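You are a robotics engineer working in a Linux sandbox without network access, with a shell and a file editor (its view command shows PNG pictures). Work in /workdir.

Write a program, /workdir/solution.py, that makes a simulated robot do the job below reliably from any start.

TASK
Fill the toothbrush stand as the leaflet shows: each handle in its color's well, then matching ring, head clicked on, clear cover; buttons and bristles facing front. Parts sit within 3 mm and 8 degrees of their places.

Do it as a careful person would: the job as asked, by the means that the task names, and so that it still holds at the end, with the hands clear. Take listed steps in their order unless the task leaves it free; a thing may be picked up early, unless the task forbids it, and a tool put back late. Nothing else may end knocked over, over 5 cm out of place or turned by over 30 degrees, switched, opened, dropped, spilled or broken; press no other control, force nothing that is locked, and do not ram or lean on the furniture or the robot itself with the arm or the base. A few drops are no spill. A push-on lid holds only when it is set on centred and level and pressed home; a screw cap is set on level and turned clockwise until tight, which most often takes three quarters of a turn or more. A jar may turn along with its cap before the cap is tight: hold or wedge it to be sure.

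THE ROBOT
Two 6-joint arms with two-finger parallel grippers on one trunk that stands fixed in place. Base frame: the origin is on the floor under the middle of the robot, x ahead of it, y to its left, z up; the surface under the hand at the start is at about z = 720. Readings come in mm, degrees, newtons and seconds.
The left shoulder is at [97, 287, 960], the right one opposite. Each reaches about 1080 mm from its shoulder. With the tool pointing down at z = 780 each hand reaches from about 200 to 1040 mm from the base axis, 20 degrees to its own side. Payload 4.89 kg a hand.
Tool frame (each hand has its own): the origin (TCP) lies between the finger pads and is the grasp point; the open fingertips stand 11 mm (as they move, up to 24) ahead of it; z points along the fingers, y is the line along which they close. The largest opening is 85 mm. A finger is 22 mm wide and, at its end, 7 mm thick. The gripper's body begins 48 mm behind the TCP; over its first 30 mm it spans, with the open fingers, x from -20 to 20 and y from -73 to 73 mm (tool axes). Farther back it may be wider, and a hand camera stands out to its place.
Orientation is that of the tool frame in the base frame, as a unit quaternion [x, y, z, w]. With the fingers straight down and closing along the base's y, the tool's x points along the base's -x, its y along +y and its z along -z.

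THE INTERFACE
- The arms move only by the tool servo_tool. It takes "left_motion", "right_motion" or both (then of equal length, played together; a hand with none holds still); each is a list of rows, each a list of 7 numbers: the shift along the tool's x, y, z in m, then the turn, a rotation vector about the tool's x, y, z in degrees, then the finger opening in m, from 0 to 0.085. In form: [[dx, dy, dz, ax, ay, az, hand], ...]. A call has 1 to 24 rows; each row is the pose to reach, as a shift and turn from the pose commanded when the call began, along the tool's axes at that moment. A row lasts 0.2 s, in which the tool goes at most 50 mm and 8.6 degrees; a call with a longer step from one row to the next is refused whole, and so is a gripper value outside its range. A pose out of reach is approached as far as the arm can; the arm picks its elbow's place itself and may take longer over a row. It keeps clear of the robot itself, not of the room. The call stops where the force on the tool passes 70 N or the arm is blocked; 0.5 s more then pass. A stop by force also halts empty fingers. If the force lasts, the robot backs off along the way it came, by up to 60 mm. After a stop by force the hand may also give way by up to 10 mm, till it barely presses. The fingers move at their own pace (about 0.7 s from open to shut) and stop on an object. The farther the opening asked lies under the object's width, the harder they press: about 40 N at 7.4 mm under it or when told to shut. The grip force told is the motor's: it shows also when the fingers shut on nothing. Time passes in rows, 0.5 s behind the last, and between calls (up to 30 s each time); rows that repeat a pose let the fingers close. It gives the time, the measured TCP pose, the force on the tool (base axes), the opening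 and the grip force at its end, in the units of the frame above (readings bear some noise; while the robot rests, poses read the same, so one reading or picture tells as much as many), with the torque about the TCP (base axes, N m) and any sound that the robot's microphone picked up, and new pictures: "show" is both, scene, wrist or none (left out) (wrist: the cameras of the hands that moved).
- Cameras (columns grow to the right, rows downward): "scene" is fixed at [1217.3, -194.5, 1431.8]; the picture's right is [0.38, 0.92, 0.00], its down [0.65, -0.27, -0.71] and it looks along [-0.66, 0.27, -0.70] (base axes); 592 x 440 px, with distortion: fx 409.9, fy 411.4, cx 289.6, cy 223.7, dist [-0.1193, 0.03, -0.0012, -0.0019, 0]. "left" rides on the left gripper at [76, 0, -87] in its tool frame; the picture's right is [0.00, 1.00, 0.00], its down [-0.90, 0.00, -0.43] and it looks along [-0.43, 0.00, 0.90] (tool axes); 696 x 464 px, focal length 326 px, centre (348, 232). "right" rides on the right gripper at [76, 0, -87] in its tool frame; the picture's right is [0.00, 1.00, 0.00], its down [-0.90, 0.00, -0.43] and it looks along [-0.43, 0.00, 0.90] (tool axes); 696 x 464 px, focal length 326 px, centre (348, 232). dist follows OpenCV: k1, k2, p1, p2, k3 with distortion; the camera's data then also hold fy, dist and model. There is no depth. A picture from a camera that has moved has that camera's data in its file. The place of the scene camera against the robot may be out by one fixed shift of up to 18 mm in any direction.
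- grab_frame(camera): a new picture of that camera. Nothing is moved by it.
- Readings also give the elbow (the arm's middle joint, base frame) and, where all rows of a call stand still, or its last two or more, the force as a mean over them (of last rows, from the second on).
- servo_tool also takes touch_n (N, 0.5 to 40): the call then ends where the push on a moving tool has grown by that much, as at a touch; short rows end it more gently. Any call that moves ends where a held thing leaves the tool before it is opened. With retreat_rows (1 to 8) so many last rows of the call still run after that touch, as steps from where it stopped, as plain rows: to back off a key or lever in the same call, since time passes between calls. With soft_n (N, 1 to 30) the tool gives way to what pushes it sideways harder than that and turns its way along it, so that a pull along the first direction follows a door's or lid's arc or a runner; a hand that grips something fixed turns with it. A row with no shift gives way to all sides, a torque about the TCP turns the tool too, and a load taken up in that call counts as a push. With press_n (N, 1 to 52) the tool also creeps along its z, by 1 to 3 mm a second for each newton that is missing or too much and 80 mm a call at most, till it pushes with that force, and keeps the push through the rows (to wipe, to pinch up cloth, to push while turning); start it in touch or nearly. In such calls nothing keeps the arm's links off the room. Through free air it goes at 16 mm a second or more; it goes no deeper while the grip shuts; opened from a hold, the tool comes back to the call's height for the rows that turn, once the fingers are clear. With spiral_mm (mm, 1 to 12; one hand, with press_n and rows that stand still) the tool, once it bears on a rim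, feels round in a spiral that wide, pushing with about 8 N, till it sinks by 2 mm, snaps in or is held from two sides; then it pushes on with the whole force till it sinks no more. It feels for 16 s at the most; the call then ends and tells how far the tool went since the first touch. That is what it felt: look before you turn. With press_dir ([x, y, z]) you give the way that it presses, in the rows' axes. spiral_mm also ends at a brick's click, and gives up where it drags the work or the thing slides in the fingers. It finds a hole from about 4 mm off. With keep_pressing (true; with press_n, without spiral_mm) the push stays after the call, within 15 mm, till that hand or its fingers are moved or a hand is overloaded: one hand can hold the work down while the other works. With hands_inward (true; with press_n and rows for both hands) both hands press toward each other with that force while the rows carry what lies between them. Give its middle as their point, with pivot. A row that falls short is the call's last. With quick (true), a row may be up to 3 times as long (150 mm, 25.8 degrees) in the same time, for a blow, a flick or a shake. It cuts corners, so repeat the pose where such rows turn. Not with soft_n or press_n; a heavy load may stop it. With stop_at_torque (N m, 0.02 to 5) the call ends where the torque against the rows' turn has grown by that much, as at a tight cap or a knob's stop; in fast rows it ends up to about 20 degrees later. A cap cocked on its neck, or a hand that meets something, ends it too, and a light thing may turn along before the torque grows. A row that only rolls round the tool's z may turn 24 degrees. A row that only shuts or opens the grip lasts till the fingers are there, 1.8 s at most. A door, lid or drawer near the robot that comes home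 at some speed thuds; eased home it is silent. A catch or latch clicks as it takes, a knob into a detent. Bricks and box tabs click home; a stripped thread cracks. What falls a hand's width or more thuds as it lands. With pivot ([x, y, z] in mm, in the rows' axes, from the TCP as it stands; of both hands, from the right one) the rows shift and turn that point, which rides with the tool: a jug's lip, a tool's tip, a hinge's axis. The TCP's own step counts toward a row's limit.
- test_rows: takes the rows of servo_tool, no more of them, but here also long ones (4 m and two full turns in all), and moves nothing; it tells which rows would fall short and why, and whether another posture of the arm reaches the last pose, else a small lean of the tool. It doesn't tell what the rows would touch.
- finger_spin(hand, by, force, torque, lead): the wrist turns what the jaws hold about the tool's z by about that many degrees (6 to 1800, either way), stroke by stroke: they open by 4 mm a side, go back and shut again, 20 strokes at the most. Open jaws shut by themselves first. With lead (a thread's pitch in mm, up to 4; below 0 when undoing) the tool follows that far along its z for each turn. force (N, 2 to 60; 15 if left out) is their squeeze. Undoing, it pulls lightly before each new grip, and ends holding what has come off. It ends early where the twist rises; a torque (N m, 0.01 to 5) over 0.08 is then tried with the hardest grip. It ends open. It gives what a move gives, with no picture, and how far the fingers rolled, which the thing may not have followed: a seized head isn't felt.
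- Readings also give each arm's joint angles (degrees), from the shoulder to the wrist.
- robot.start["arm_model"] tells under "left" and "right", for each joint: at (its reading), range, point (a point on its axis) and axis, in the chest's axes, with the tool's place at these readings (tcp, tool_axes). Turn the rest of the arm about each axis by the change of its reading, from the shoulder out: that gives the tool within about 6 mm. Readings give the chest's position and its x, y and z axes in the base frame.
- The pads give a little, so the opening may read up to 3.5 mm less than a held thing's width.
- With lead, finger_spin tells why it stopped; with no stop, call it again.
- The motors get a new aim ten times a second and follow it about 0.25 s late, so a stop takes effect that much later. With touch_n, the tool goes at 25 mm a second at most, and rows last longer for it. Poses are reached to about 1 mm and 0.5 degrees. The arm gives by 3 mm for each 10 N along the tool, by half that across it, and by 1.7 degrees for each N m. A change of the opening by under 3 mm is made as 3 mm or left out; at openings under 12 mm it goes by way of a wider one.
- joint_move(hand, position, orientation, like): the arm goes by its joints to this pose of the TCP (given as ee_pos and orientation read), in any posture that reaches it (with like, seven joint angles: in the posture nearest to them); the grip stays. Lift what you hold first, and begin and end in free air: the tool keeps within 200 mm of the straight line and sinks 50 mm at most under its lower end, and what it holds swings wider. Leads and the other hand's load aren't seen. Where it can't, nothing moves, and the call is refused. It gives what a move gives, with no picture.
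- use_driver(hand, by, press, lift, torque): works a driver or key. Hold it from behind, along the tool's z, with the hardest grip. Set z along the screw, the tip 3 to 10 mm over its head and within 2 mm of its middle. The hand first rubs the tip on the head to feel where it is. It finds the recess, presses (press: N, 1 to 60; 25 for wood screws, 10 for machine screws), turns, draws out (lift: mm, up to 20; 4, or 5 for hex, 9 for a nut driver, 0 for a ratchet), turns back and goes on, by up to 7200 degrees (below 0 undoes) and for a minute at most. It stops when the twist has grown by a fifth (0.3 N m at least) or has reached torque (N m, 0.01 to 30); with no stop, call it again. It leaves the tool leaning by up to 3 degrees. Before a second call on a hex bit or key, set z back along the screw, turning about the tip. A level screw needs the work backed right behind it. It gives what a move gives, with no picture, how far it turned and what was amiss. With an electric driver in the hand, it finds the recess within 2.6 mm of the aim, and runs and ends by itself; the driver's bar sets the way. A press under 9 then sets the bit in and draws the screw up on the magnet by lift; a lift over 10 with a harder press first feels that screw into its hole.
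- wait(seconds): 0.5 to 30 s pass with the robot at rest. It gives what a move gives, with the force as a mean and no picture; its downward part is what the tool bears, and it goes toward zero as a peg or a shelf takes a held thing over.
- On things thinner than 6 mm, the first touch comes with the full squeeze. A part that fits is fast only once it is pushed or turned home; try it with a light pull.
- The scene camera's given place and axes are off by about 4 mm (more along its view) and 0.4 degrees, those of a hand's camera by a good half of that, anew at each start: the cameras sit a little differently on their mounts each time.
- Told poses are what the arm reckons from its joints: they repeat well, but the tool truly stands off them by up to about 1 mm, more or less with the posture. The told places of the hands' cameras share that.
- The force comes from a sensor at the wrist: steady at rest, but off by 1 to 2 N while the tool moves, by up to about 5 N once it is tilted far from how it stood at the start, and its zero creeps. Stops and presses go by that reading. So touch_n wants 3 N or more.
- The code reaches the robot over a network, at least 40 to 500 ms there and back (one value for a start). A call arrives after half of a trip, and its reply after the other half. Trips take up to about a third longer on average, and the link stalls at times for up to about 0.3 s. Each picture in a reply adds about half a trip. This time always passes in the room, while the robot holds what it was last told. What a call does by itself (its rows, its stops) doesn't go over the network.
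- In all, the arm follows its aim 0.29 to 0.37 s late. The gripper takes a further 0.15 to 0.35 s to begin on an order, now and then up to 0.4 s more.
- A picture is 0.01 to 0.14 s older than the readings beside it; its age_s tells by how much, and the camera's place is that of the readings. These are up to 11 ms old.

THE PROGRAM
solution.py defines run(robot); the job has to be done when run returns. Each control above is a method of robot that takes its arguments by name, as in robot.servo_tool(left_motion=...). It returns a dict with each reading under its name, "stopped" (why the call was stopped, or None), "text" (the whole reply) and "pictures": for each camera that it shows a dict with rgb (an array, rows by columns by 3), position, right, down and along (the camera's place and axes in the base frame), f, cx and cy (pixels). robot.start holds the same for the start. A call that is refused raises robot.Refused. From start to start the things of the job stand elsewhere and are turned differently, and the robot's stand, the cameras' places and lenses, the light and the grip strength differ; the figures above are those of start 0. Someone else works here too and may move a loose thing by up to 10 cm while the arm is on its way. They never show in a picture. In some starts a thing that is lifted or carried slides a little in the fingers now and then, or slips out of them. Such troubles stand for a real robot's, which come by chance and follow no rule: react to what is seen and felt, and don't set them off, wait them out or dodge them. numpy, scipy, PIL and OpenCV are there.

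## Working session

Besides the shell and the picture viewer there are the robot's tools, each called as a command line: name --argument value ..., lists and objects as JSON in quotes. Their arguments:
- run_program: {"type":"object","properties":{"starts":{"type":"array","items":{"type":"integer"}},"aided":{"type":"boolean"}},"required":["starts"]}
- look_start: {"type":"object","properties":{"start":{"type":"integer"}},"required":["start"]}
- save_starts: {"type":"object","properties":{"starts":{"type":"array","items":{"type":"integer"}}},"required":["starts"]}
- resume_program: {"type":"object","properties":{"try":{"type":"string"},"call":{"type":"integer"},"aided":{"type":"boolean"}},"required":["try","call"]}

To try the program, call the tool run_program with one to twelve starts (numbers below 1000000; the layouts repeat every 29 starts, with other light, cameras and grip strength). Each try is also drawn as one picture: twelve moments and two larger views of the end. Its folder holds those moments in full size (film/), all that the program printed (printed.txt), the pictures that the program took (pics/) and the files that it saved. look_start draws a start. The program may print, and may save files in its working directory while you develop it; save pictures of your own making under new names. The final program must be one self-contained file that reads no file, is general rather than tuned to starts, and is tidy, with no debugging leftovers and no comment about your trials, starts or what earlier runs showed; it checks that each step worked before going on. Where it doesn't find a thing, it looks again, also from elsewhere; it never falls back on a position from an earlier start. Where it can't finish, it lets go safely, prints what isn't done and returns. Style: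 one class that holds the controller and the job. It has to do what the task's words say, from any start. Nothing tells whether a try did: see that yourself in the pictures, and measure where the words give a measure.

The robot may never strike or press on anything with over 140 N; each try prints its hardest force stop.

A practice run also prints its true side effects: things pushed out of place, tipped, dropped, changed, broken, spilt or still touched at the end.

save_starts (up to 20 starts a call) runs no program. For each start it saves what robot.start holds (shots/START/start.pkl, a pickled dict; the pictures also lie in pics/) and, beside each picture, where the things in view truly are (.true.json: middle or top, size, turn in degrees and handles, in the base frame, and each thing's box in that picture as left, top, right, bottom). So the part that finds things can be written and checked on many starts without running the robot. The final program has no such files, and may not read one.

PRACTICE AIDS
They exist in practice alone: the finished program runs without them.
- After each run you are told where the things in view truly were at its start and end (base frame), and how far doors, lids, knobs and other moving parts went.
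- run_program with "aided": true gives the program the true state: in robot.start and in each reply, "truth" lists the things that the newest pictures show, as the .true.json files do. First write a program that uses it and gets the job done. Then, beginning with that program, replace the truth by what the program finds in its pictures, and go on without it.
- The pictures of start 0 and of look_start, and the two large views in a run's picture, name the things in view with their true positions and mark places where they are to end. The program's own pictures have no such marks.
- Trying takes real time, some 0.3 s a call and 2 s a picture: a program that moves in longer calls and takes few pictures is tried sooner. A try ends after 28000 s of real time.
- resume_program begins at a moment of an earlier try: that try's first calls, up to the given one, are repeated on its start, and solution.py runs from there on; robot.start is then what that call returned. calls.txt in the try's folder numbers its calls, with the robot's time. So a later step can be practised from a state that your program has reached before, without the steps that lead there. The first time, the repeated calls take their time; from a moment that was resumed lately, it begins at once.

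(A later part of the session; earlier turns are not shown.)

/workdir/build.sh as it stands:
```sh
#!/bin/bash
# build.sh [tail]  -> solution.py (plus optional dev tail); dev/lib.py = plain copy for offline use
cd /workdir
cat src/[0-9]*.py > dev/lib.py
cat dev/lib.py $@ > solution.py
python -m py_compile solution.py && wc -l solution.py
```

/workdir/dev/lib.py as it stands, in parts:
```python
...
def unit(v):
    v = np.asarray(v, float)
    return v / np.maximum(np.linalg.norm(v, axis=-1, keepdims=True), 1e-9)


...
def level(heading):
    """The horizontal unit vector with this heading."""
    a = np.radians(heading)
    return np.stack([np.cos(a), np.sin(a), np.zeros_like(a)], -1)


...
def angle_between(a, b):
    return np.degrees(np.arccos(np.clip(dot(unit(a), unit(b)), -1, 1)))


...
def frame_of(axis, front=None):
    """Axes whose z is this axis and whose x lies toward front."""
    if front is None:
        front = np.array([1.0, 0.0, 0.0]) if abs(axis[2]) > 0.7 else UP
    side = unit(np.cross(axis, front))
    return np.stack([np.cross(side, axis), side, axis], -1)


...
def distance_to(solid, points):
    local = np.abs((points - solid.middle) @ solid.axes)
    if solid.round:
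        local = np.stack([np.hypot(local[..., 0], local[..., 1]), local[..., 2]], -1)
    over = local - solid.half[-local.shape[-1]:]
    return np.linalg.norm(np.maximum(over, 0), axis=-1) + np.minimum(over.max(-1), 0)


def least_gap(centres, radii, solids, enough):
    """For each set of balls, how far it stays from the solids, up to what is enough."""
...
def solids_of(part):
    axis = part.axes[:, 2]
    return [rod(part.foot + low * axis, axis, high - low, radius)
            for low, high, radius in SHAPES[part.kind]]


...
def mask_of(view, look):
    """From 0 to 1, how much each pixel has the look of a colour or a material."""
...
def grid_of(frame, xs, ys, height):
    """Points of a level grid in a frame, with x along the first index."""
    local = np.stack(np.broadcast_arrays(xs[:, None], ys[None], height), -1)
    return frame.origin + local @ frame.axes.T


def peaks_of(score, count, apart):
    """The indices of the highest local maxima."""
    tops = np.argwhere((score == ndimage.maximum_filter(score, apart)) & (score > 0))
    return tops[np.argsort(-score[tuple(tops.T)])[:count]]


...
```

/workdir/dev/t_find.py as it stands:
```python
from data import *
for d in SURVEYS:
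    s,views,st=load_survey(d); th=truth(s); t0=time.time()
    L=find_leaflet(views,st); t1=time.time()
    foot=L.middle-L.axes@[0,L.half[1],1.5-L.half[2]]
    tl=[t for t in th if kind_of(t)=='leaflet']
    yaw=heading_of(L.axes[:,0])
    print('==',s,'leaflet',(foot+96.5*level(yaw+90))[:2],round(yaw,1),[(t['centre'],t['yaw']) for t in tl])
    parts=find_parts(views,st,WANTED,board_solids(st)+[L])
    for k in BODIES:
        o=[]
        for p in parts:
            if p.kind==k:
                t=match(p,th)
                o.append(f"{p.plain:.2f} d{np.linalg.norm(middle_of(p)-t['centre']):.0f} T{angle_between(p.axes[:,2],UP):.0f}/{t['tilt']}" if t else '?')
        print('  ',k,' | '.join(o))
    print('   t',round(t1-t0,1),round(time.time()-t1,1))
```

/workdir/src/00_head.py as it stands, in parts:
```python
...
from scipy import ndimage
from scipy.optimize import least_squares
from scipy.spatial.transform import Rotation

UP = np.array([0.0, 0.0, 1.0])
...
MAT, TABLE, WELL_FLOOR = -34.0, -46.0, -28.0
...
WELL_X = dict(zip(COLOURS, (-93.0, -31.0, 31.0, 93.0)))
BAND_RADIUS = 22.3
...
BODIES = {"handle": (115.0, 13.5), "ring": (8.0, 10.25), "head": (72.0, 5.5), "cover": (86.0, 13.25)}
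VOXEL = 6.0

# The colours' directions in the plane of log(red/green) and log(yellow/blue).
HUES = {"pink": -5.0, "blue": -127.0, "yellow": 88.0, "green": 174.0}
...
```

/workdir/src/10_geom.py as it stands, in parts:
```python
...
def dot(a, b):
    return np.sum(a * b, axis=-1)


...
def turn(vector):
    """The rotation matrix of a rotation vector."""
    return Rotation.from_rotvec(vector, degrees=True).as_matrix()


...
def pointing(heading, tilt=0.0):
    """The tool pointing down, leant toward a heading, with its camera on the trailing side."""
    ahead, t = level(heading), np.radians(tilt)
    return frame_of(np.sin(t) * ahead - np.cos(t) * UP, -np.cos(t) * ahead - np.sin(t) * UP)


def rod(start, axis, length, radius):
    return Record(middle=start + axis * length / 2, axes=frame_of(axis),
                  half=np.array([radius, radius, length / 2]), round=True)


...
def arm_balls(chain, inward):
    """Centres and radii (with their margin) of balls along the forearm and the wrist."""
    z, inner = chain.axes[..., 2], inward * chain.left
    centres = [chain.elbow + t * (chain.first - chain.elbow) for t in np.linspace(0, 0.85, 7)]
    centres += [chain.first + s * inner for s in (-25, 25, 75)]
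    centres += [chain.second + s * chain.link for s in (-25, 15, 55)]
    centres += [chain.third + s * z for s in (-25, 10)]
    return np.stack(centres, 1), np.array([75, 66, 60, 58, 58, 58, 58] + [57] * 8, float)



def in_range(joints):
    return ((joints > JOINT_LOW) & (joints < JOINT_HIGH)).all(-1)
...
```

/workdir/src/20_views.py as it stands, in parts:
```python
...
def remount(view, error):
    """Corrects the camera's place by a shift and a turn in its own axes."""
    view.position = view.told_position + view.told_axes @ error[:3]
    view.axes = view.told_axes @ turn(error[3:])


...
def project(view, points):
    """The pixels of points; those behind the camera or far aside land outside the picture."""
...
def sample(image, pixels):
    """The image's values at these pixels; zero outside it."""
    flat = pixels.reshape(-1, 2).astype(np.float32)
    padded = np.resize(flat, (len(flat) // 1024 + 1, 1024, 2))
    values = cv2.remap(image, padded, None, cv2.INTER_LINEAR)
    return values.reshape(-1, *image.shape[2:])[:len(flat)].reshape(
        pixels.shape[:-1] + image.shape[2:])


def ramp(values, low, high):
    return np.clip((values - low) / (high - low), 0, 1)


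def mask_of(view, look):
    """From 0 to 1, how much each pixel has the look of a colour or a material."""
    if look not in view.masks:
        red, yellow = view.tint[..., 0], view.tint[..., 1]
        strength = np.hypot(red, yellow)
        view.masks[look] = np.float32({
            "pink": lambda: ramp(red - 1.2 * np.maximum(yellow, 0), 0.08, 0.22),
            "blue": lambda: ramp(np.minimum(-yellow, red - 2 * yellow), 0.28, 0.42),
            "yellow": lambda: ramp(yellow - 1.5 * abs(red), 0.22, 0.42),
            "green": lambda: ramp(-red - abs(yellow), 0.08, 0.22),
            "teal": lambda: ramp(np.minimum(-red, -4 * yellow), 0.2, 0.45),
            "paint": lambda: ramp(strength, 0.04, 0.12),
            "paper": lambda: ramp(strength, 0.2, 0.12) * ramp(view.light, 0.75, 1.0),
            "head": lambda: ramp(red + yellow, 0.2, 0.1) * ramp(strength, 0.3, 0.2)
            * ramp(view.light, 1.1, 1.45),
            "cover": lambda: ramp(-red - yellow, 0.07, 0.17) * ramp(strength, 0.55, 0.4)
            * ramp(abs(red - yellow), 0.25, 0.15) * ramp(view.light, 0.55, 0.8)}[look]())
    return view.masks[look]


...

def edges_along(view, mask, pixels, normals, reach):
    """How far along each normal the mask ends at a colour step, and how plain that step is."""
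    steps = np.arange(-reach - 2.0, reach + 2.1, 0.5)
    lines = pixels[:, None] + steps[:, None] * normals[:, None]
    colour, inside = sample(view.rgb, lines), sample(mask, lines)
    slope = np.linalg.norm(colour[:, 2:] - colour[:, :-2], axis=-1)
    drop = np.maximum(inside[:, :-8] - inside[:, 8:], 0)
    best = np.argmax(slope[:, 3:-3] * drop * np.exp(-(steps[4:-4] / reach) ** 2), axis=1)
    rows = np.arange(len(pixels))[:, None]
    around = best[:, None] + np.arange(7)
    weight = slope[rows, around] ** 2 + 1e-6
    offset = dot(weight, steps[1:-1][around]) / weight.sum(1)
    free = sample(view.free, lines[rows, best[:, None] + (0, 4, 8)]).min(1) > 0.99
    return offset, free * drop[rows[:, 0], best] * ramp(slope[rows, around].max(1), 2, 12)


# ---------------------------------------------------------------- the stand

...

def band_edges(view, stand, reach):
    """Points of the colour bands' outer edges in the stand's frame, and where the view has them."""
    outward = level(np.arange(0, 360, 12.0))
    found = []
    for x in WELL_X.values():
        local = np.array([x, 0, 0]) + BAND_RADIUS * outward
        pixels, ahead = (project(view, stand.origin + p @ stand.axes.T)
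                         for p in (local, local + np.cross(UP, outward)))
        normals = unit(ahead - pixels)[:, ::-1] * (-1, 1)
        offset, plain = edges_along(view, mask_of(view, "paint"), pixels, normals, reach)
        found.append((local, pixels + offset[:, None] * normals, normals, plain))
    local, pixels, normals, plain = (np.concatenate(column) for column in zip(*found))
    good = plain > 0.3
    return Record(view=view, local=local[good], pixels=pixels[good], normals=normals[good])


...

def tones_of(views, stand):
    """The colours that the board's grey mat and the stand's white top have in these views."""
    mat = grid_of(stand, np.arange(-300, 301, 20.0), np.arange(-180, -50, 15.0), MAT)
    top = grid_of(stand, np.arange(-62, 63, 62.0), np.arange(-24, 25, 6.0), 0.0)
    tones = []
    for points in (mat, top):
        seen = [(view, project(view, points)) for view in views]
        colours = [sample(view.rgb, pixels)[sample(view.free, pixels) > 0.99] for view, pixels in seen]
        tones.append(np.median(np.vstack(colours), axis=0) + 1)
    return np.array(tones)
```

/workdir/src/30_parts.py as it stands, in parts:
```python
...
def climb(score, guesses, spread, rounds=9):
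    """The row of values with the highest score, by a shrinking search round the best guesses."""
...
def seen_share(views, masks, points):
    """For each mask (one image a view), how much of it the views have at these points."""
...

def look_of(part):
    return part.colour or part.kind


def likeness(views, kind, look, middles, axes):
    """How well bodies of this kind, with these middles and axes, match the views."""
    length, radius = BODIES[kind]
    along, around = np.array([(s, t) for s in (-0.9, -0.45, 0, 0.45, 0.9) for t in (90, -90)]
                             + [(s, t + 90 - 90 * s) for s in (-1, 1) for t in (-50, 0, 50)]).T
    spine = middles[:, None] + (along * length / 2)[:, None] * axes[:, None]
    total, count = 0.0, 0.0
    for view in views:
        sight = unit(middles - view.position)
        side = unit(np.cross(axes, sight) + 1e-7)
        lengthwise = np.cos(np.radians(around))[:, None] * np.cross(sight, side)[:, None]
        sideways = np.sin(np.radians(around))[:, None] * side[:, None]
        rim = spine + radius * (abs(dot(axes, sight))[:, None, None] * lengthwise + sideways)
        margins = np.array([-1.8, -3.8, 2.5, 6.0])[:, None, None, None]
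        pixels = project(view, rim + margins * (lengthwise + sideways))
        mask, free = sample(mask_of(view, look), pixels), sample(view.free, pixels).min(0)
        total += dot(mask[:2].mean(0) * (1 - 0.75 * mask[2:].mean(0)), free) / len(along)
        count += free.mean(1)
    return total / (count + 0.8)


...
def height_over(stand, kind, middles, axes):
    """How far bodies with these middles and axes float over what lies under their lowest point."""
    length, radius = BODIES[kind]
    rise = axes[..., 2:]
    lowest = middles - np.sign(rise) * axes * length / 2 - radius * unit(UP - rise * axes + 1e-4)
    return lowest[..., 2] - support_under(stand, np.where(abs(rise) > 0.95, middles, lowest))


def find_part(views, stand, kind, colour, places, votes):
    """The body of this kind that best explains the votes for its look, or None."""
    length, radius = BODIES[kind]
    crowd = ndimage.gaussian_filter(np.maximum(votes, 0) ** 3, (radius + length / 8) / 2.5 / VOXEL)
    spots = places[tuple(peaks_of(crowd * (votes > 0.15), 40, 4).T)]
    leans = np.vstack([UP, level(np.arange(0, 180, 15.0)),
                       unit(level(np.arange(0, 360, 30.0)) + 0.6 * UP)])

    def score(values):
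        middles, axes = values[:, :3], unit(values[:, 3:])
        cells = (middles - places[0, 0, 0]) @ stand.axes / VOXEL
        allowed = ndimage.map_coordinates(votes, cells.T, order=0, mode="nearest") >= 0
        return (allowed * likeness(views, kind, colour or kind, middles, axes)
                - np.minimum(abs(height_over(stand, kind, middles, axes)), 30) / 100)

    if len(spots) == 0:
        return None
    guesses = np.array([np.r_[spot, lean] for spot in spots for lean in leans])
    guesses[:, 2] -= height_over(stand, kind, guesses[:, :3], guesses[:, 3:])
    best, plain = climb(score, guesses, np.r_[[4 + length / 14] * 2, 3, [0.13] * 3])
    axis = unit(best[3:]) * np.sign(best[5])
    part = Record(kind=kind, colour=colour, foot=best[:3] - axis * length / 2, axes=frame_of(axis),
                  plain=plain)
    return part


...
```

View /workdir/pics/m.png

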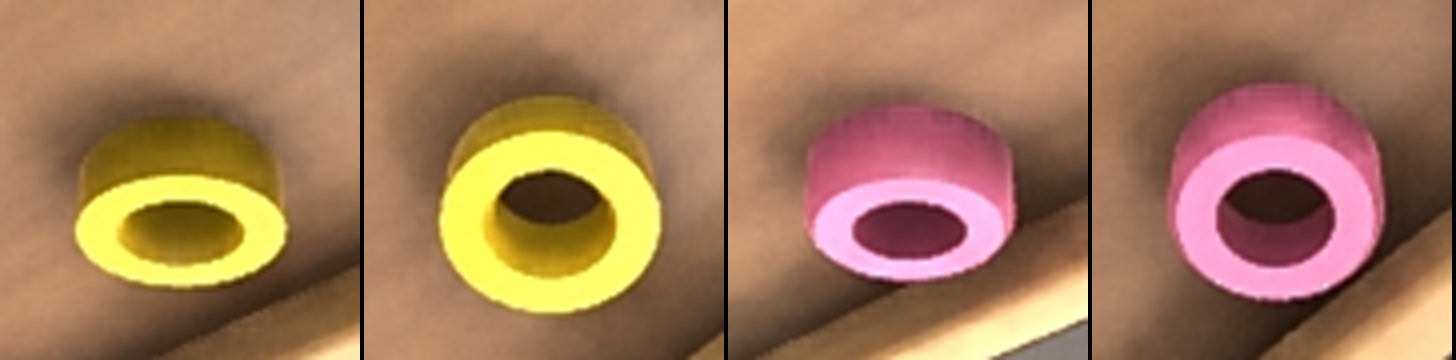

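```bash
cd /workdir
python - <<'E'
import re
p='src/30_parts.py'; s=open(p).read()
s=s.replace("margins = np.array([-1.8, -3.8, 2.5, 6.0])[:, None, None, None]","margins = max(1, radius / 8) * np.array([-1.6, -3.4, 2.2, 5.0])[:, None, None, None]")
open(p,'w').write(s)
E
./build.sh; cd dev; python t_find.py 2>&1 | grep -v '   t '| cut -c1-150
```

```text
814 solution.py
== 0 leaflet [620.57 351.95] 2.1 []
   handle 0.59 d2 T3/0 | 0.46 d1 T3/0 | 0.61 d1 T2/0 | 0.46 d2 T4/0
   ring 0.72 d2 T11/0 | 0.73 d1 T55/0 | 0.82 d1 T8/0 | 0.76 d0 T2/0
   head 0.76 d2 T1/0 | 0.76 d2 T2/0 | 0.75 d3 T2/0 | 0.73 d2 T3/0
   cover 0.75 d2 T2/0 | 0.66 d2 T3/0 | 0.59 d0 T1/0 | 0.42 d7 T13/0
== 3 leaflet [644.59 210.23] -15.4 []
   handle 0.51 d2 T4/0 | 0.41 d2 T4/0 | 0.59 d1 T3/0 | 0.43 d4 T5/0
   ring 0.84 d3 T32/0 | 0.75 d3 T2/0 | 0.80 d3 T15/180 | 0.76 d1 T1/0
   head 0.75 d2 T2/0 | 0.70 d3 T2/0 | 0.70 d2 T2/0 | 0.70 d2 T3/0
   cover 0.74 d1 T1/0 | 0.71 d1 T4/0 | 0.59 d2 T0/0 | 0.44 d37 T74/0
== 5 leaflet [602.86 308.77] -2.0 []
   handle 0.57 d1 T4/0 | 0.44 d16 T2/0 | 0.59 d1 T3/0 | 0.46 d5 T12/0
   ring 0.87 d2 T12/180 | 0.86 d1 T1/0 | 0.82 d2 T50/53 | 0.77 d1 T2/0
   head 0.76 d3 T1/0 | 0.73 d2 T2/0 | 0.73 d1 T2/0 | 0.68 d1 T4/0
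   cover 0.77 d1 T1/0 | 0.72 d2 T74/74 | 0.63 d1 T0/0 | 0.59 d3 T3/0
== 10 leaflet [681.29 282.24] 4.5 []
   handle 0.55 d2 T4/0 | 0.43 d2 T6/0 | 0.58 d1 T3/0 | 0.46 d7 T10/0
   ring 0.86 d2 T54/54 | 0.85 d2 T24/0 | 0.82 d3 T15/0 | 0.78 d1 T5/0
   head 0.76 d2 T1/0 | 0.71 d3 T1/0 | 0.70 d2 T1/0 | 0.68 d2 T3/0
   cover 0.81 d1 T1/0 | 0.63 d2 T90/90 | 0.63 d1 T90/90 | 0.52 d20 T61/90
== 12 leaflet [620.09 277.8 ] 8.4 []
   handle 0.56 d2 T4/0 | 0.45 d14 T0/0 | 0.58 d1 T3/0 | 0.45 d3 T5/0
   ring 0.81 d2 T7/0 | 0.85 d1 T51/42 | 0.79 d5 T46/0 | 0.74 d1 T3/0
   head 0.72 d1 T3/0 | 0.63 d2 T2/0 | 0.64 d1 T5/0 | 0.55 d2 T1/0
   cover 0.83 d1 T1/0 | 0.82 d2 T1/0 | 0.78 d1 T2/0 | 0.68 d2 T70/70
== 14 leaflet [708.98 394.66] -0.8 []
   handle 0.58 d2 T1/0 | 0.44 d2 T4/0 | 0.61 d2 T2/0 | 0.44 d0 T2/0
   ring 0.84 d1 T1/0 | 0.81 d2 T41/0 | 0.86 d1 T7/0 | 0.76 d2 T7/0
   head 0.75 d3 T2/0 | 0.75 d3 T2/0 | 0.73 d2 T2/0 | 0.73 d3 T2/0
   cover 0.72 d3 T64/64 | 0.76 d4 T69/68 | 0.60 d1 T2/0 | 0.61 d2 T2/0
== 18 leaflet [820.58 253.27] -2.8 []
   handle 0.57 d2 T3/0 | 0.50 d3 T4/0 | 0.62 d1 T3/0 | 0.49 d2 T2/0
   ring 0.83 d2 T9/180 | 0.85 d3 T19/0 | 0.87 d2 T6/0 | 0.79 d2 T3/0
   head 0.77 d2 T2/0 | 0.73 d2 T2/0 | 0.72 d1 T3/0 | 0.74 d2 T2/0
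   cover 0.75 d2 T71/71 | 0.72 d2 T86/86 | 0.61 d2 T90/90 | 0.57 d3 T2/0
== 19 leaflet [750.3  314.19] -3.5 []
   handle 0.53 d3 T4/0 | 0.40 d3 T5/0 | 0.55 d1 T3/0 | 0.43 d6 T13/0
   ring 0.72 d6 T30/0 | 0.74 d5 T30/0 | 0.80 d1 T43/53 | 0.76 d0 T58/47
   head 0.71 d2 T4/0 | 0.68 d2 T3/0 | 0.68 d2 T3/0 | 0.66 d2 T5/0
   cover 0.75 d1 T1/0 | 0.66 d5 T85/81 | 0.61 d17 T65/90 | 0.51 d0 T2/0
== 20 leaflet [642.47 280.5 ] 0.6 []
   handle 0.55 d2 T5/0 | 0.44 d1 T5/0 | 0.59 d1 T2/0 | 0.44 d3 T6/0
   ring 0.75 d6 T26/0 | 0.85 d1 T3/0 | 0.79 d2 T11/0 | 0.76 d1 T2/0
   head 0.75 d1 T1/0 | 0.72 d1 T2/0 | 0.72 d2 T2/0 | 0.71 d1 T4/0
   cover 0.77 d2 T1/0 | 0.77 d1 T2/0 | 0.70 d2 T53/57 | 0.61 d1 T90/90
== 21 leaflet [659.53 309.32] -6.8 []
   handle 0.51 d3 T4/0 | 0.43 d8 T0/0 | 0.54 d2 T3/0 | 0.43 d4 T4/0
   ring 0.89 d2 T53/53 | 0.73 d1 T16/0 | 0.59 d3 T25/0 | 0.77 d3 T1/0
   head 0.75 d3 T1/0 | 0.71 d4 T1/0 | 0.72 d3 T2/0 | 0.68 d3 T2/0
   cover 0.74 d2 T2/0 | 0.64 d2 T1/0 | 0.50 d3 T90/90 | 0.56 d1 T2/0
== 25 leaflet [328.16 628.22] 54.9 []
   handle 0.56 d1 T2/0 | 0.49 d0 T2/0 | 0.61 d7 T0/0 | 0.45 d2 T2/0
   ring 0.81 d3 T15/0 | 0.86 d1 T1/0 | 0.86 d2 T3/0 | 0.78 d1 T3/0
   head 0.74 d3 T2/0 | 0.72 d3 T3/0 | 0.71 d3 T2/0 | 0.70 d2 T5/0
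   cover 0.85 d1 T1/0 | 0.73 d1 T1/0 | 0.69 d2 T90/90 | 0.68 d2 T90/90
== 26 leaflet [603.65 304.77] 15.1 [([604.0, 306.0, 853.0], 15.0)]
   handle 0.55 d1 T4/0 | 0.41 d1 T4/0 | 0.59 d7 T0/0 | 0.44 d3 T3/0
   ring 0.86 d1 T4/0 | 0.82 d1 T29/0 | 0.82 d1 T47/49 | 0.75 d2 T14/0
   head 0.75 d2 T2/0 | 0.74 d1 T3/0 | 0.73 d3 T2/0 | 0.69 d2 T5/0
   cover 0.74 d2 T1/0 | 0.58 d144 T90/90 | 0.56 d3 T90/90 | 0.50 d13 T87/90
```

```bash
cd /workdir; python - <<'E'
p='src/30_parts.py'; s=open(p).read()
i=s.index('def find_part(')
s=s[:i]+'''def best_body(views, stand, kind, colour, spots, solids):
    """The resting body near these spots that best matches the views, or None if none does."""
    length, radius = BODIES[kind]

    def rested(values):
        middles, axes = values[:, :3] * (1, 1, 0), unit(values[:, 3:])
        middles[:, 2] = values[:, 2] - height_over(stand, kind, middles, axes)
        return middles, axes

    def score(values):
        middles, axes = rested(values)
        room = least_gap(middles[:, None], np.array([min(length / 2, radius) - 3]), solids, 1)
        return (room > 0) * likeness(views, kind, colour or kind, middles, axes) - abs(values[:, 2]) / 100

    def search(leans, sway):
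        guesses = np.array([[x, y, 0, *lean] for x, y, _ in spots for lean in leans])
        return climb(score, guesses, np.r_[[4 + length * sway] * 2, 20 * sway, [1.5 * sway] * 3])

    upright = search([UP], 0.0)
    fallen = search(np.vstack([level(np.arange(0, 180, 15.0)),
                               unit(level(np.arange(0, 360, 30.0)) + 0.6 * UP)]), 0.09)
    tipped = angle_between(fallen[0][3:] * np.sign(fallen[0][5]), UP) > 15
    best, match = fallen if tipped and fallen[1] > upright[1] + 0.02 else upright
    (middle,), (axis,) = rested(best[None])
    axis = axis * np.sign(axis[2])
    part = Record(kind=kind, colour=colour, foot=middle - axis * length / 2, axes=frame_of(axis),
                  match=match)
    return part if match > LEAST_MATCH[kind] else None


def find_parts(views, stand, wanted, solids):
    """Searches the space over the table, outside the solids, for parts of these kinds and colours."""
    xs, ys = np.arange(-480, 481, VOXEL), np.arange(-380, 341, VOXEL)
    places = np.stack([grid_of(stand, xs, ys, TABLE + up) for up in np.arange(4, 110, VOXEL)], 2)
    votes, found, solids, ruled_out = {}, [], list(solids), 0
    for look in {colour or kind for kind, colour in wanted}:
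        wider = np.ones((17, 17) if look == "head" else (41, 41), np.uint8)
        narrow = [cv2.morphologyEx(mask_of(view, look), cv2.MORPH_TOPHAT, wider) for view in views]
        votes[look] = seen_share(views, narrow, places)
    for kind, colour in wanted:
        for solid in solids[ruled_out:]:
            gap = 7.0 if solid.round else 1.0
            near = (abs(places - solid.middle) < abs(solid.axes) @ solid.half + gap).all(-1)
            near[near] = distance_to(solid, places[near]) < gap
            for vote in votes.values():
                vote[near] = 0
        ruled_out = len(solids)
        (length, radius), vote = BODIES[kind], votes[colour or kind]
        crowd = ndimage.gaussian_filter(vote ** 3, (radius + length / 8) / 2.5 / VOXEL)
        spots = places[tuple(peaks_of(crowd * (vote > 0.15), 40, 4).T)]
        part = best_body(views, stand, kind, colour, spots, solids) if len(spots) else None
        if part:
            found.append(part)
            solids += solids_of(part)
    return found
'''
open(p,'w').write(s)
p='src/00_head.py'; s=open(p).read()
s=s.replace("VOXEL = 6.0\n",'VOXEL = 6.0\nLEAST_MATCH = {"handle": 0.2, "ring": 0.2, "head": 0.2, "cover": 0.2}\n')
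open(p,'w').write(s)
E
sed -i 's/p.plain/p.match/' dev/t_find.py
./build.sh; cd dev; python t_find.py 2>&1 | cut -c1-150 | grep -v head
```

```text
818 solution.py
== 0 leaflet [620.57 351.95] 2.1 []
   handle 0.61 d7 T0/0 | 0.48 d7 T0/0 | 0.62 d7 T0/0 | 0.45 d7 T0/0
   ring 0.70 d6 T0/0 | 0.76 d1 T19/0 | 0.77 d2 T37/0 | 0.75 d3 T20/0
   cover 0.61 d8 T0/0 | 0.58 d8 T0/0 | 0.53 d8 T0/0 | 0.40 d37 T76/0
   t 0.3 4.8
== 3 leaflet [644.59 210.23] -15.4 []
   handle 0.52 d8 T0/0 | 0.43 d7 T0/0 | 0.61 d7 T0/0 | 0.42 d7 T0/0
   ring 0.84 d3 T31/0 | 0.75 d3 T31/0 | 0.80 d5 T33/180 | 0.73 d6 T0/0
   cover 0.68 d8 T0/0 | 0.62 d8 T0/0 | 0.54 d8 T0/0 | 0.43 d8 T0/0
   t 0.3 4.5
== 5 leaflet [602.86 308.77] -2.0 []
   handle 0.55 d7 T0/0 | 0.45 d8 T0/0 | 0.61 d7 T0/0 | 0.41 d7 T0/0
   ring 0.86 d4 T24/180 | 0.79 d6 T0/0 | 0.82 d2 T52/53 | 0.75 d6 T0/0
   cover 0.72 d1 T74/74 | 0.66 d8 T0/0 | 0.56 d4 T0/0 | 0.52 d8 T0/0
   t 0.3 4.6
== 10 leaflet [681.29 282.24] 4.5 []
   handle 0.55 d8 T0/0 | 0.47 d7 T0/0 | 0.59 d7 T0/0 | 0.45 d8 T0/0
   ring 0.86 d1 T55/54 | 0.83 d2 T44/0 | 0.80 d6 T0/0 | 0.76 d6 T0/0
   cover 0.69 d8 T0/0 | 0.63 d1 T90/90 | 0.63 d2 T90/90 | 0.49 d24 T53/90
   t 0.3 4.7
== 12 leaflet [620.09 277.8 ] 8.4 []
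   handle 0.56 d7 T0/0 | 0.50 d7 T0/0 | 0.60 d7 T0/0 | 0.44 d7 T0/0
   ring 0.76 d3 T31/0 | 0.85 d1 T56/42 | 0.79 d5 T51/0 | 0.73 d6 T0/0
   cover 0.69 d8 T0/0 | 0.67 d8 T0/0 | 0.68 d2 T71/70 | 0.66 d8 T0/0
   t 0.3 4.9
== 14 leaflet [708.98 394.66] -0.8 []
   handle 0.60 d7 T0/0 | 0.46 d8 T0/0 | 0.63 d7 T0/0 | 0.43 d7 T0/0
   ring 0.77 d6 T0/0 | 0.77 d6 T0/0 | 0.85 d3 T16/0 | 0.72 d6 T0/0
   cover 0.76 d4 T69/68 | 0.72 d3 T65/64 | 0.61 d4 T0/0 | 0.51 d8 T0/0
   t 0.3 4.6
== 18 leaflet [820.58 253.27] -2.8 []
   handle 0.57 d7 T0/0 | 0.52 d8 T0/0 | 0.63 d7 T0/0 | 0.47 d8 T0/0
   ring 0.78 d6 T0/180 | 0.85 d3 T22/0 | 0.85 d3 T22/0 | 0.78 d3 T18/0
   cover 0.75 d2 T71/71 | 0.72 d2 T86/86 | 0.60 d1 T90/90 | 0.48 d9 T0/0
   t 0.3 4.4
== 19 leaflet [750.3  314.19] -3.5 []
   handle 0.53 d7 T0/0 | 0.42 d12 T0/0 | 0.56 d7 T0/0 | 0.41 d21 T35/0
   ring 0.71 d6 T39/0 | 0.76 d3 T17/0 | 0.80 d1 T44/53 | 0.76 d0 T58/47
   cover 0.66 d3 T82/81 | 0.62 d8 T0/0 | 0.61 d20 T61/90 | 0.43 d8 T0/0
   t 0.2 3.4
== 20 leaflet [642.47 280.5 ] 0.6 []
   handle 0.55 d7 T0/0 | 0.47 d7 T0/0 | 0.60 d7 T0/0 | 0.44 d7 T0/0
   ring 0.74 d6 T39/0 | 0.80 d1 T37/0 | 0.75 d6 T48/0 | 0.73 d6 T0/0
   cover 0.72 d1 T56/57 | 0.68 d8 T0/0 | 0.64 d8 T0/0 | 0.61 d1 T90/90
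   t 0.3 4.6
== 21 leaflet [659.53 309.32] -6.8 []
   handle 0.51 d8 T0/0 | 0.48 d7 T0/0 | 0.55 d8 T0/0 | 0.43 d7 T0/0
   ring 0.89 d2 T51/53 | 0.72 d3 T22/0 | 0.57 d3 T86/0 | 0.72 d6 T0/0
   cover 0.64 d8 T0/0 | 0.57 d8 T0/0 | 0.50 d8 T0/0 | 0.50 d17 T84/90
   t 0.3 4.6
== 25 leaflet [328.16 628.22] 54.9 []
   handle 0.58 d8 T0/0 | 0.49 d8 T0/0 | 0.63 d7 T0/0 | 0.43 d7 T0/0
   ring 0.79 d4 T34/0 | 0.83 d2 T24/0 | 0.83 d3 T23/0 | 0.74 d6 T0/0
   cover 0.68 d8 T0/0 | 0.69 d2 T89/90 | 0.68 d2 T89/90 | 0.65 d8 T0/0
   t 0.2 4.5
== 26 leaflet [603.65 304.77] 15.1 [([604.0, 306.0, 853.0], 15.0)]
   handle 0.53 d7 T0/0 | 0.44 d7 T0/0 | 0.61 d7 T0/0 | 0.42 d7 T0/0
   ring 0.84 d1 T15/0 | 0.80 d1 T32/0 | 0.80 d1 T0/49 | 0.74 d6 T0/0
   cover 0.58 d143 T90/90 | 0.55 d8 T0/0 | 0.56 d3 T90/90 | 0.53 d1 T89/90
   t 0.3 4.4
```

```bash
cd /workdir; sed -i 's/radius \* unit(UP - rise \* axes + 1e-4)/radius * unit(UP - rise * axes)/' src/30_parts.py; ./build.sh; cd dev; python t_find.py 2>&1 | cut -c1-150 | grep -v -E 'head|   t '
```

```text
818 solution.py
== 0 leaflet [620.57 351.95] 2.1 []
   handle 0.58 d1 T0/0 | 0.44 d1 T0/0 | 0.60 d1 T0/0 | 0.44 d1 T0/0
   ring 0.71 d0 T0/0 | 0.79 d1 T0/0 | 0.81 d0 T0/0 | 0.76 d0 T0/0
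   cover 0.74 d2 T0/0 | 0.66 d2 T0/0 | 0.59 d0 T0/0 | 0.39 d1 T0/0
== 3 leaflet [644.59 210.23] -15.4 []
   handle 0.48 d2 T0/0 | 0.40 d1 T0/0 | 0.57 d2 T0/0 | 0.42 d3 T0/0
   ring 0.83 d1 T0/0 | 0.74 d3 T0/0 | 0.79 d1 T0/180 | 0.76 d1 T0/0
   cover 0.74 d2 T0/0 | 0.69 d0 T0/0 | 0.58 d2 T0/0 | 0.48 d1 T0/0
== 5 leaflet [602.86 308.77] -2.0 []
   handle 0.53 d1 T0/0 | 0.39 d3 T0/0 | 0.57 d1 T0/0 | 0.44 d2 T0/0
   ring 0.87 d1 T0/180 | 0.86 d1 T0/0 | 0.82 d2 T52/53 | 0.77 d1 T0/0
   cover 0.77 d1 T0/0 | 0.72 d2 T74/74 | 0.63 d1 T0/0 | 0.58 d3 T0/0
== 10 leaflet [681.29 282.24] 4.5 []
   handle 0.51 d2 T0/0 | 0.40 d2 T0/0 | 0.56 d2 T0/0 | 0.43 d3 T0/0
   ring 0.86 d1 T55/54 | 0.88 d1 T0/0 | 0.80 d1 T0/0 | 0.78 d1 T0/0
   cover 0.81 d1 T0/0 | 0.63 d1 T90/90 | 0.63 d2 T89/90 | 0.50 d24 T54/90
== 12 leaflet [620.09 277.8 ] 8.4 []
   handle 0.53 d2 T0/0 | 0.42 d3 T0/0 | 0.56 d1 T0/0 | 0.42 d2 T0/0
   ring 0.81 d1 T0/0 | 0.85 d1 T56/42 | 0.80 d1 T0/0 | 0.74 d1 T0/0
   cover 0.83 d1 T0/0 | 0.82 d1 T0/0 | 0.77 d1 T0/0 | 0.68 d2 T68/70
== 14 leaflet [708.98 394.66] -0.8 []
   handle 0.58 d1 T0/0 | 0.43 d2 T0/0 | 0.61 d1 T0/0 | 0.43 d1 T0/0
   ring 0.85 d1 T0/0 | 0.86 d1 T0/0 | 0.86 d1 T0/0 | 0.76 d1 T0/0
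   cover 0.76 d4 T69/68 | 0.72 d3 T64/64 | 0.61 d2 T0/0 | 0.59 d1 T0/0
== 18 leaflet [820.58 253.27] -2.8 []
   handle 0.54 d1 T0/0 | 0.47 d3 T0/0 | 0.58 d1 T0/0 | 0.48 d3 T0/0
   ring 0.82 d1 T0/180 | 0.87 d1 T0/0 | 0.86 d1 T0/0 | 0.79 d1 T0/0
   cover 0.75 d2 T71/71 | 0.72 d2 T86/86 | 0.60 d1 T90/90 | 0.56 d4 T0/0
== 19 leaflet [750.3  314.19] -3.5 []
   handle 0.50 d1 T0/0 | 0.42 d6 T15/0 | 0.53 d1 T0/0 | 0.41 d21 T35/0
   ring 0.71 d3 T0/0 | 0.76 d3 T18/0 | 0.80 d1 T44/53 | 0.76 d0 T58/47
   cover 0.75 d1 T0/0 | 0.66 d3 T82/81 | 0.61 d20 T61/90 | 0.51 d0 T0/0
== 20 leaflet [642.47 280.5 ] 0.6 []
   handle 0.52 d2 T0/0 | 0.44 d3 T0/0 | 0.56 d1 T0/0 | 0.43 d2 T0/0
   ring 0.72 d1 T0/0 | 0.85 d1 T0/0 | 0.79 d1 T0/0 | 0.76 d1 T0/0
   cover 0.78 d1 T0/0 | 0.76 d1 T0/0 | 0.72 d1 T56/57 | 0.61 d2 T89/90
== 21 leaflet [659.53 309.32] -6.8 []
   handle 0.47 d3 T0/0 | 0.42 d1 T0/0 | 0.50 d2 T0/0 | 0.41 d2 T0/0
   ring 0.89 d2 T51/53 | 0.71 d2 T0/0 | 0.57 d3 T86/0 | 0.77 d2 T0/0
   cover 0.74 d2 T0/0 | 0.64 d2 T0/0 | 0.56 d1 T0/0 | 0.50 d17 T84/90
== 25 leaflet [328.16 628.22] 54.9 []
   handle 0.55 d2 T0/0 | 0.48 d1 T0/0 | 0.59 d2 T0/0 | 0.45 d2 T0/0
   ring 0.80 d1 T0/0 | 0.86 d1 T0/0 | 0.85 d1 T0/0 | 0.77 d1 T0/0
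   cover 0.85 d0 T0/0 | 0.72 d1 T0/0 | 0.69 d2 T90/90 | 0.68 d2 T89/90
== 26 leaflet [603.65 304.77] 15.1 [([604.0, 306.0, 853.0], 15.0)]
   handle 0.50 d1 T0/0 | 0.39 d1 T0/0 | 0.56 d2 T0/0 | 0.43 d3 T0/0
   ring 0.86 d1 T0/0 | 0.86 d0 T0/0 | 0.81 d1 T48/49 | 0.75 d0 T0/0
   cover 0.74 d2 T0/0 | 0.58 d144 T90/90 | 0.56 d3 T90/90 | 0.53 d1 T89/90
```

```bash
cd /workdir; python - <<'E'
p='src/00_head.py'; s=open(p).read()
s=s.replace("from scipy.optimize import least_squares\n","")
i=s.index("# The colours' directions")
s=s[:i]+'''# The outlines: convex pieces as heights and radii; a head's paddle and bristles as flat ovals
# with their back, front, half width, lower end and upper end.
PROFILES = {"handle": [[(0, 13.5), (115, 13.5)]],
            "ring": [[(0, 10.25), (6.3, 10.25), (8, 9.3)]],
            "head": [[(0, 6.85), (18, 6.85), (24, 5.0)], [(24, 5.0), (52, 3.2)]],
            "cover": [[(0, 13.25), (86, 13.25)]]}
BRUSH = [(-6.3, -2.3, 5.6, 50.0, 72.0), (-2.3, 7.0, 4.8, 51.0, 71.0)]
PANEL_EDGE = 31.0

# The colours' directions in the plane of log(red/green) and log(yellow/blue).
HUES = {"pink": -5.0, "blue": -127.0, "yellow": 88.0, "green": 174.0}
PLAIN_TONES = ((90, 90, 90), (255, 255, 255))

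# Pictures of the stand and of the whole table: where the camera is, what it looks at and
# which way it faces, all in the stand's frame.
STAND_VIEWS = [((0, -130, 210), (0, 0), 90), ((-150, -20, 230), (-20, 0), 0),
               ((0, 90, 230), (0, 0), -90), ((130, -30, 240), (20, 0), 180),
               ((0, -20, 330), (0, 0), 45)]
SURVEY = [((-380, -20, 420), (-230, -20), 0), ((-190, -360, 420), (-170, -150), 90),
          ((190, -360, 420), (170, -150), 90), ((360, -60, 420), (230, -20), 180),
          ((170, 200, 420), (170, 60), -90), ((0, -30, 420), (0, 20), 0),
          ((-190, 230, 420), (-170, 60), -90)]
TRAVEL_GAP = 22.0

# How each kind of part is handled, in the order of the leaflet.
#   seat: height of its foot over the well's floor      entry: height over the seat where it meets its place
#   drop: height over the seat from which it may slide home by itself
#   width, squeeze: its width and the opening asked     lift: height of the way to and from it
#   spots, depths, shifts: where along it the pads grip, how far they reach past it and sit aside
#   eye: height looked at    sights: angles from the front and from the vertical of its close pictures
KINDS = {
    "handle": Record(seat=0.0, entry=28.0, drop=2.5, width=27.0, squeeze=15.0, lift=75.0,
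                     spots=(101, 85), depths=(14, 7), shifts=(0,), fronted=True,
                     eye=80.0, sights=((-35, 48), (35, 48))),
    "ring": Record(seat=115.0, entry=26.0, drop=10.0, width=20.5, squeeze=15.0, lift=55.0,
                   spots=(4,), depths=(2.5, 0), shifts=(0, -6, 6), fronted=False,
                   eye=4.0, sights=((-45, 22), (45, 52))),
    "head": Record(seat=123.0, entry=18.0, drop=6.0, width=13.7, squeeze=0.0, lift=85.0,
                   spots=(12, 16), depths=(6, 2), shifts=(0, -6, 6), fronted=True,
                   eye=50.0, sights=((-40, 22), (40, 35))),
    "cover": Record(seat=115.0, entry=80.0, drop=2.5, width=26.5, squeeze=23.5, lift=60.0,
                    spots=(66, 50, 35), depths=(15, 7), shifts=(0,), fronted=False,
                    eye=43.0, sights=((-45, 40), (45, 40)))}
'''
open(p,'w').write(s)

p='src/10_geom.py'; s=open(p).read()
s=s.replace("ahead, t = level(heading), np.radians(tilt)\n    return frame_of(np.sin(t)","ahead, t = level(heading), np.radians(tilt)\n    return frame_of(np.sin(t)")
s=s.replace('''def rod(start''','''def carried(part, position, axes):
    """The part, given in a frame with this position and these axes, as seen from outside it."""
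    return Record(kind=part.kind, colour=part.colour, foot=position + axes @ part.foot,
                  axes=axes @ part.axes)


def tilt_of(part):
    return angle_between(part.axes[:, 2], UP)


def rod(start''')
s=s.replace("[57] * 8, float)\n\n\n\n","[57] * 8, float)\n\n\n")
open(p,'w').write(s)

p='src/20_views.py'; s=open(p).read()
s=s.replace('''            "head": lambda: ramp(red + yellow, 0.2, 0.1) * ramp(strength, 0.3, 0.2)
            * ramp(view.light, 1.1, 1.45),''','''            "head": lambda: ramp(red + yellow, 0.2, 0.1) * ramp(strength, 0.3, 0.2)
            * ramp(view.light, 1.1, 1.45),
            "brush": lambda: np.maximum(mask_of(view, "head"), mask_of(view, "teal")),''')
i=s.index('def edges_along'); j=s.index('# ---------------------------------------------------------------- the stand')
s=s[:i]+'''def edges_near(view, look, origin, axes, local, tangents, reach):
    """Where the view has the edges of a look, given as points and tangents in a frame.

    The look lies to the left of each tangent. An edge is a colour step at which the look ends.
    """
    pixels, ahead = (project(view, origin + p @ axes.T) for p in (local, local + 0.1 * tangents))
    normals = unit(ahead - pixels)[:, ::-1] * (-1, 1)
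    steps = np.arange(-reach - 2.0, reach + 2.1, 0.5)
    lines = pixels[:, None] + steps[:, None] * normals[:, None]
    colour, inside = sample(view.rgb, lines), sample(mask_of(view, look), lines)
    slope = np.linalg.norm(colour[:, 2:] - colour[:, :-2], axis=-1)
    drop = np.maximum(inside[:, :-8] - inside[:, 8:], 0)
    best = np.argmax(slope[:, 3:-3] * drop * np.exp(-(steps[4:-4] / reach) ** 2), axis=1)
    rows = np.arange(len(pixels))[:, None]
    around = best[:, None] + np.arange(7)
    weight = slope[rows, around] ** 2 + 1e-6
    offset = dot(weight, steps[1:-1][around]) / weight.sum(1)
    free = sample(view.free, lines[rows, best[:, None] + (0, 4, 8)]).min(1) > 0.99
    good = free & (drop[rows[:, 0], best] * ramp(slope[rows, around].max(1), 2, 12) > 0.25)
    return Record(view=view, local=local[good], pixels=(pixels + offset[:, None] * normals)[good],
                  normals=normals[good], expected=free.sum())


def fit_edges(pose_at, edges_at, slack, reaches):
    """Values that bring a model onto its edges, with the number and the share of edges met.

    pose_at gives the model's origin and axes for a row of values, edges_at its edges in each
    view. The slack tells how far from zero each value is likely to lie.
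    """
    def misses(shares):
        origin, axes = pose_at(shares[1:] * slack)
        return 0.4 * shares[0] + np.concatenate([
            dot(project(e.view, origin + e.local @ axes.T) - e.pixels, e.normals) for e in edges])

    shares, steps = np.zeros(len(slack) + 1), np.eye(len(slack) + 1)
    for reach in reaches:
        edges = edges_at(*pose_at(shares[1:] * slack), reach)
        for scale in (0.6, 0.3, 0.2):
            miss = misses(shares)
            slopes = np.array([misses(shares + 0.001 * step) - miss for step in steps]) / 0.001
            weighted = slopes / (1 + (miss / (scale * reach + 0.2)) ** 2)
            shares -= np.linalg.solve(weighted @ slopes.T + steps, weighted @ miss + shares)
    met = np.sum(abs(misses(shares)) < 1.2)
    return shares[1:] * slack, met, met / (sum(e.expected for e in edges) + 1)


'''+s[j:]
i=s.index('def band_edges'); j=s.index('def tones_of')
s=s[:i]+'''def fit_stand(views, stand, slack, mounting=None):
    """The stand moved onto its colour bands' edges, and the camera's mounting error; or None.

    The mounting error is fitted only if its slack is given.
    """
    outward = np.tile(level(np.arange(0, 360, 12.0)), (4, 1))
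    local = BAND_RADIUS * outward + np.repeat(list(WELL_X.values()), 30)[:, None] * (1, 0, 0)

    def pose_at(values):
        for view in views if mounting else ():
            remount(view, values[4:])
        return stand.origin + values[:3], stand.axes @ turn(values[3] * UP)

    def edges_at(origin, axes, reach):
        return [edges_near(view, "paint", origin, axes, local, np.cross(UP, outward), reach)
                for view in views]

    values, met, share = fit_edges(pose_at, edges_at, np.array(slack + (mounting or ())), (8, 4, 2))
    origin, axes = pose_at(values)
    if met < 30 * len(views) or share < 0.35:
        return None
    return Record(origin=origin, axes=axes, error=values[4:])


'''+s[j:]
open(p,'w').write(s)

p='src/30_parts.py'; s=open(p).read()
s=s.replace('''def look_of(part):
    return part.colour or part.kind


''','')
s=s.replace('''    axis = axis * np.sign(axis[2])
    part = Record(kind=kind, colour=colour, foot=middle - axis * length / 2, axes=frame_of(axis),
                  match=match)
    return part if match > LEAST_MATCH[kind] else None
''','''    axis = axis * np.copysign(1, axis[2])
    part = Record(kind=kind, colour=colour, foot=middle - axis * length / 2, axes=frame_of(axis))
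    return oriented(views, part) if match > LEAST_MATCH[kind] else None
''')
open(p,'w').write(s)
E
cat > src/35_fit.py <<'E'


# ---------------------------------------------------------------- measuring a part

def end_for_end(part):
    return carried(Record(kind=part.kind, colour=part.colour, foot=BODIES[part.kind][0] * UP,
                          axes=turn((180, 0, 0))), part.foot, part.axes)


def marks_seen(views, part):
    """How well the marks that tell a part's ends and front apart lie where the pose has them."""
    if part.kind == "handle":
        marks = [(*13.5 * level(angle)[:2], z, weight) for z in range(47, 100, 6)
                 for angle, weight in ((-42, 1.5), (-18, -1), (0, -1), (18, -1), (42, 1.5))]
        marks += [(13.5, 0, z, 1) for z in range(14, 35, 4)]
    elif part.kind == "head":
        marks = [(x, y, z, np.sign(x)) for x in (-6, -4, 4, 6) for y in (-3, 0, 3) for z in (59, 63)]
    else:
        marks = [(*radius * level(angle)[:2], 0, weight) for angle in range(0, 360, 15)
                 for radius, weight in ((8.5, -1), (12.1, 1))]
    marks, score = np.array(marks, float), 0.0
    points = part.foot + marks[:, :3] @ part.axes.T
    for view in views:
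        pixels = project(view, points)
        weights = marks[:, 3] * sample(view.free, pixels)
        if part.kind == "handle":
            facing = dot(unit(view.position - points), unit(marks[:, :3] * (1, 1, 0)) @ part.axes.T)
            score += (weights * ramp(facing, 0.15, 0.4)) @ (sample(mask_of(view, part.colour), pixels) - 0.6)
        else:
            score += weights @ sample(mask_of(view, "teal") if part.kind == "head" else view.light, pixels)
    return score


def face_radius(views, ring):
    """The mean radius of the ring's upper face: its foot is wider than its bevelled top."""
    radii = np.arange(3.6, 12.2, 0.2)
    height = 8.0 * (tilt_of(ring) < 90)
    local = radii[:, None] * level(np.arange(0, 360, 10.0))[:, None] + height * UP
    found = []
    for view in views:
        colours = sample(view.rgb, project(view, ring.foot + local @ ring.axes.T))
        face = np.median(colours[:, 20:23], axis=(0, 1))
        alike = ramp(np.linalg.norm(colours - face, axis=-1) / np.linalg.norm(face), 0.2, 0.08)
        found.append(np.median(alike @ radii / (alike.sum(1) + 1e-3)))
    return np.mean(found)


def oriented(views, part):
    """The part turned about its axis, and end for end, as the views show it."""
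    if part.kind == "ring":
        flipped = face_radius(views, part) > 7.9
        return end_for_end(part) if flipped != (tilt_of(part) > 90) else part
    ends = [part] if tilt_of(part) < 10 else [part, end_for_end(part)]
    yaws = range(0, 360, 6) if KINDS[part.kind].fronted else (0,)
    choices = [Record(kind=part.kind, colour=part.colour, foot=end.foot, axes=end.axes @ turn(yaw * UP))
               for end in ends for yaw in yaws]
    return max(choices, key=lambda choice: marks_seen(views, choice))


def shade(view, part, image):
    """Paints the part's silhouette into the image and gives the rims of its convex pieces."""
    around = level(np.arange(5, 360, 10.0))
    pieces = [np.vstack([z * UP + r * around for z, r in profile]) for profile in PROFILES[part.kind]]
    for back, front, half, low, high in BRUSH if part.kind == "head" else ():
        oval = half * around[:, [2, 0, 1]] + np.where(around[:, 1:2] > 0, high - half, low + half) * UP
        pieces.append(np.vstack([oval + (back, 0, 0), oval + (front, 0, 0)]))
    rims = []
    for piece in pieces:
        pixels = project(view, part.foot + piece @ part.axes.T)
        order = cv2.convexHull(np.float32(pixels), clockwise=True, returnPoints=False)[:, 0]
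        cv2.fillConvexPoly(image, np.int32(8 * pixels[order]), 1, shift=3)
        rims.append((piece[np.r_[order, order[0]]], pixels[np.r_[order, order[0]]]))
    return rims


def outline_edges(view, part, hidden, solids, reach):
    """Where the view has the part's outline, and the sides of a handle's white panel."""
    own, local, tangents = np.zeros_like(view.free), [], []
    for corners, pixels in shade(view, part, own):
        run = np.r_[0, np.cumsum(np.linalg.norm(np.diff(pixels, axis=0), axis=1))]
        at = np.interp(np.linspace(0, run[-1], min(int(run[-1] / 2.5), 250) + 1, endpoint=False),
                       run, np.arange(len(run)))
        legs = np.minimum(at.astype(int), len(run) - 2)
        along = np.diff(corners, axis=0)[legs]
        outside = (pixels[legs] + (at - legs)[:, None] * np.diff(pixels, axis=0)[legs]
                   + 2.5 * unit(np.diff(pixels, axis=0)[legs])[:, ::-1] * (-1, 1))
        bare = sample(own, outside) < 0.5
        local.append((corners[legs] + (at - legs)[:, None] * along)[bare])
        tangents.append(unit(along)[bare])
    for side in (-1, 1) if part.kind == "handle" else ():
        outward = level(side * PANEL_EDGE)
        points = 13.5 * outward + np.arange(48, 96, 1.5)[:, None] * UP
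        facing = unit(view.position - part.foot - points @ part.axes.T) @ part.axes @ outward
        local.append(points[facing > 0.25])
        tangents.append(np.tile(-side * UP, (len(local[-1]), 1)))
    local, tangents = np.vstack(local), np.vstack(tangents)
    points = part.foot + local @ part.axes.T
    shown = ((least_gap(points[:, None], np.zeros(1), solids, 0) > -3)
             & (sample(hidden, project(view, points)) < 0.1))
    look = part.colour or {"head": "brush", "cover": "cover"}[part.kind]
    return edges_near(view, look, part.foot, part.axes, local[shown], tangents[shown], reach)


def fit_part(views, part, slack, others, solids):
    """The part moved onto its outline in the views, and the share of the outline that is met.

    The slack: how far it may be off across and along its axis, in its lean and in its turn.
    """
    middle = BODIES[part.kind][0] / 2 * UP
    hidden = [np.zeros_like(view.free) for view in views]
    for (view, image), other in product(zip(views, hidden), others):
        if other.foot @ view.axes[:, 2] > view.position @ view.axes[:, 2]:
            shade(view, other, image)

    def pose_at(values):
        axes = part.axes @ turn(values[3:])
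        return part.foot + part.axes @ (values[:3] + middle) - axes @ middle, axes

    def posed(foot, axes):
        return Record(kind=part.kind, colour=part.colour, foot=foot, axes=axes)

    def edges_at(foot, axes, reach):
        return [outline_edges(view, posed(foot, axes), image, solids, reach)
                for view, image in zip(views, hidden)]

    across, along, lean, spin = slack
    slack = np.array([across, across, along, lean, lean, spin * KINDS[part.kind].fronted])
    values, met, share = fit_edges(pose_at, edges_at, slack, (9, 5, 3, 2))
    return posed(*pose_at(values)), share * (met > 12)
E
sed -i 's/^    flat = pixels.reshape(-1, 2).astype(np.float32)$/&/' src/20_views.py; grep -n "def sample" -A8 src/20_views.py
```

```text
59:def sample(image, pixels):
60-    """The image's values at these pixels; zero outside it."""
61-    flat = pixels.reshape(-1, 2).astype(np.float32)
62-    padded = np.resize(flat, (len(flat) // 1024 + 1, 1024, 2))
63-    values = cv2.remap(image, padded, None, cv2.INTER_LINEAR)
64-    return values.reshape(-1, *image.shape[2:])[:len(flat)].reshape(
65-        pixels.shape[:-1] + image.shape[2:])
66-
67-
```

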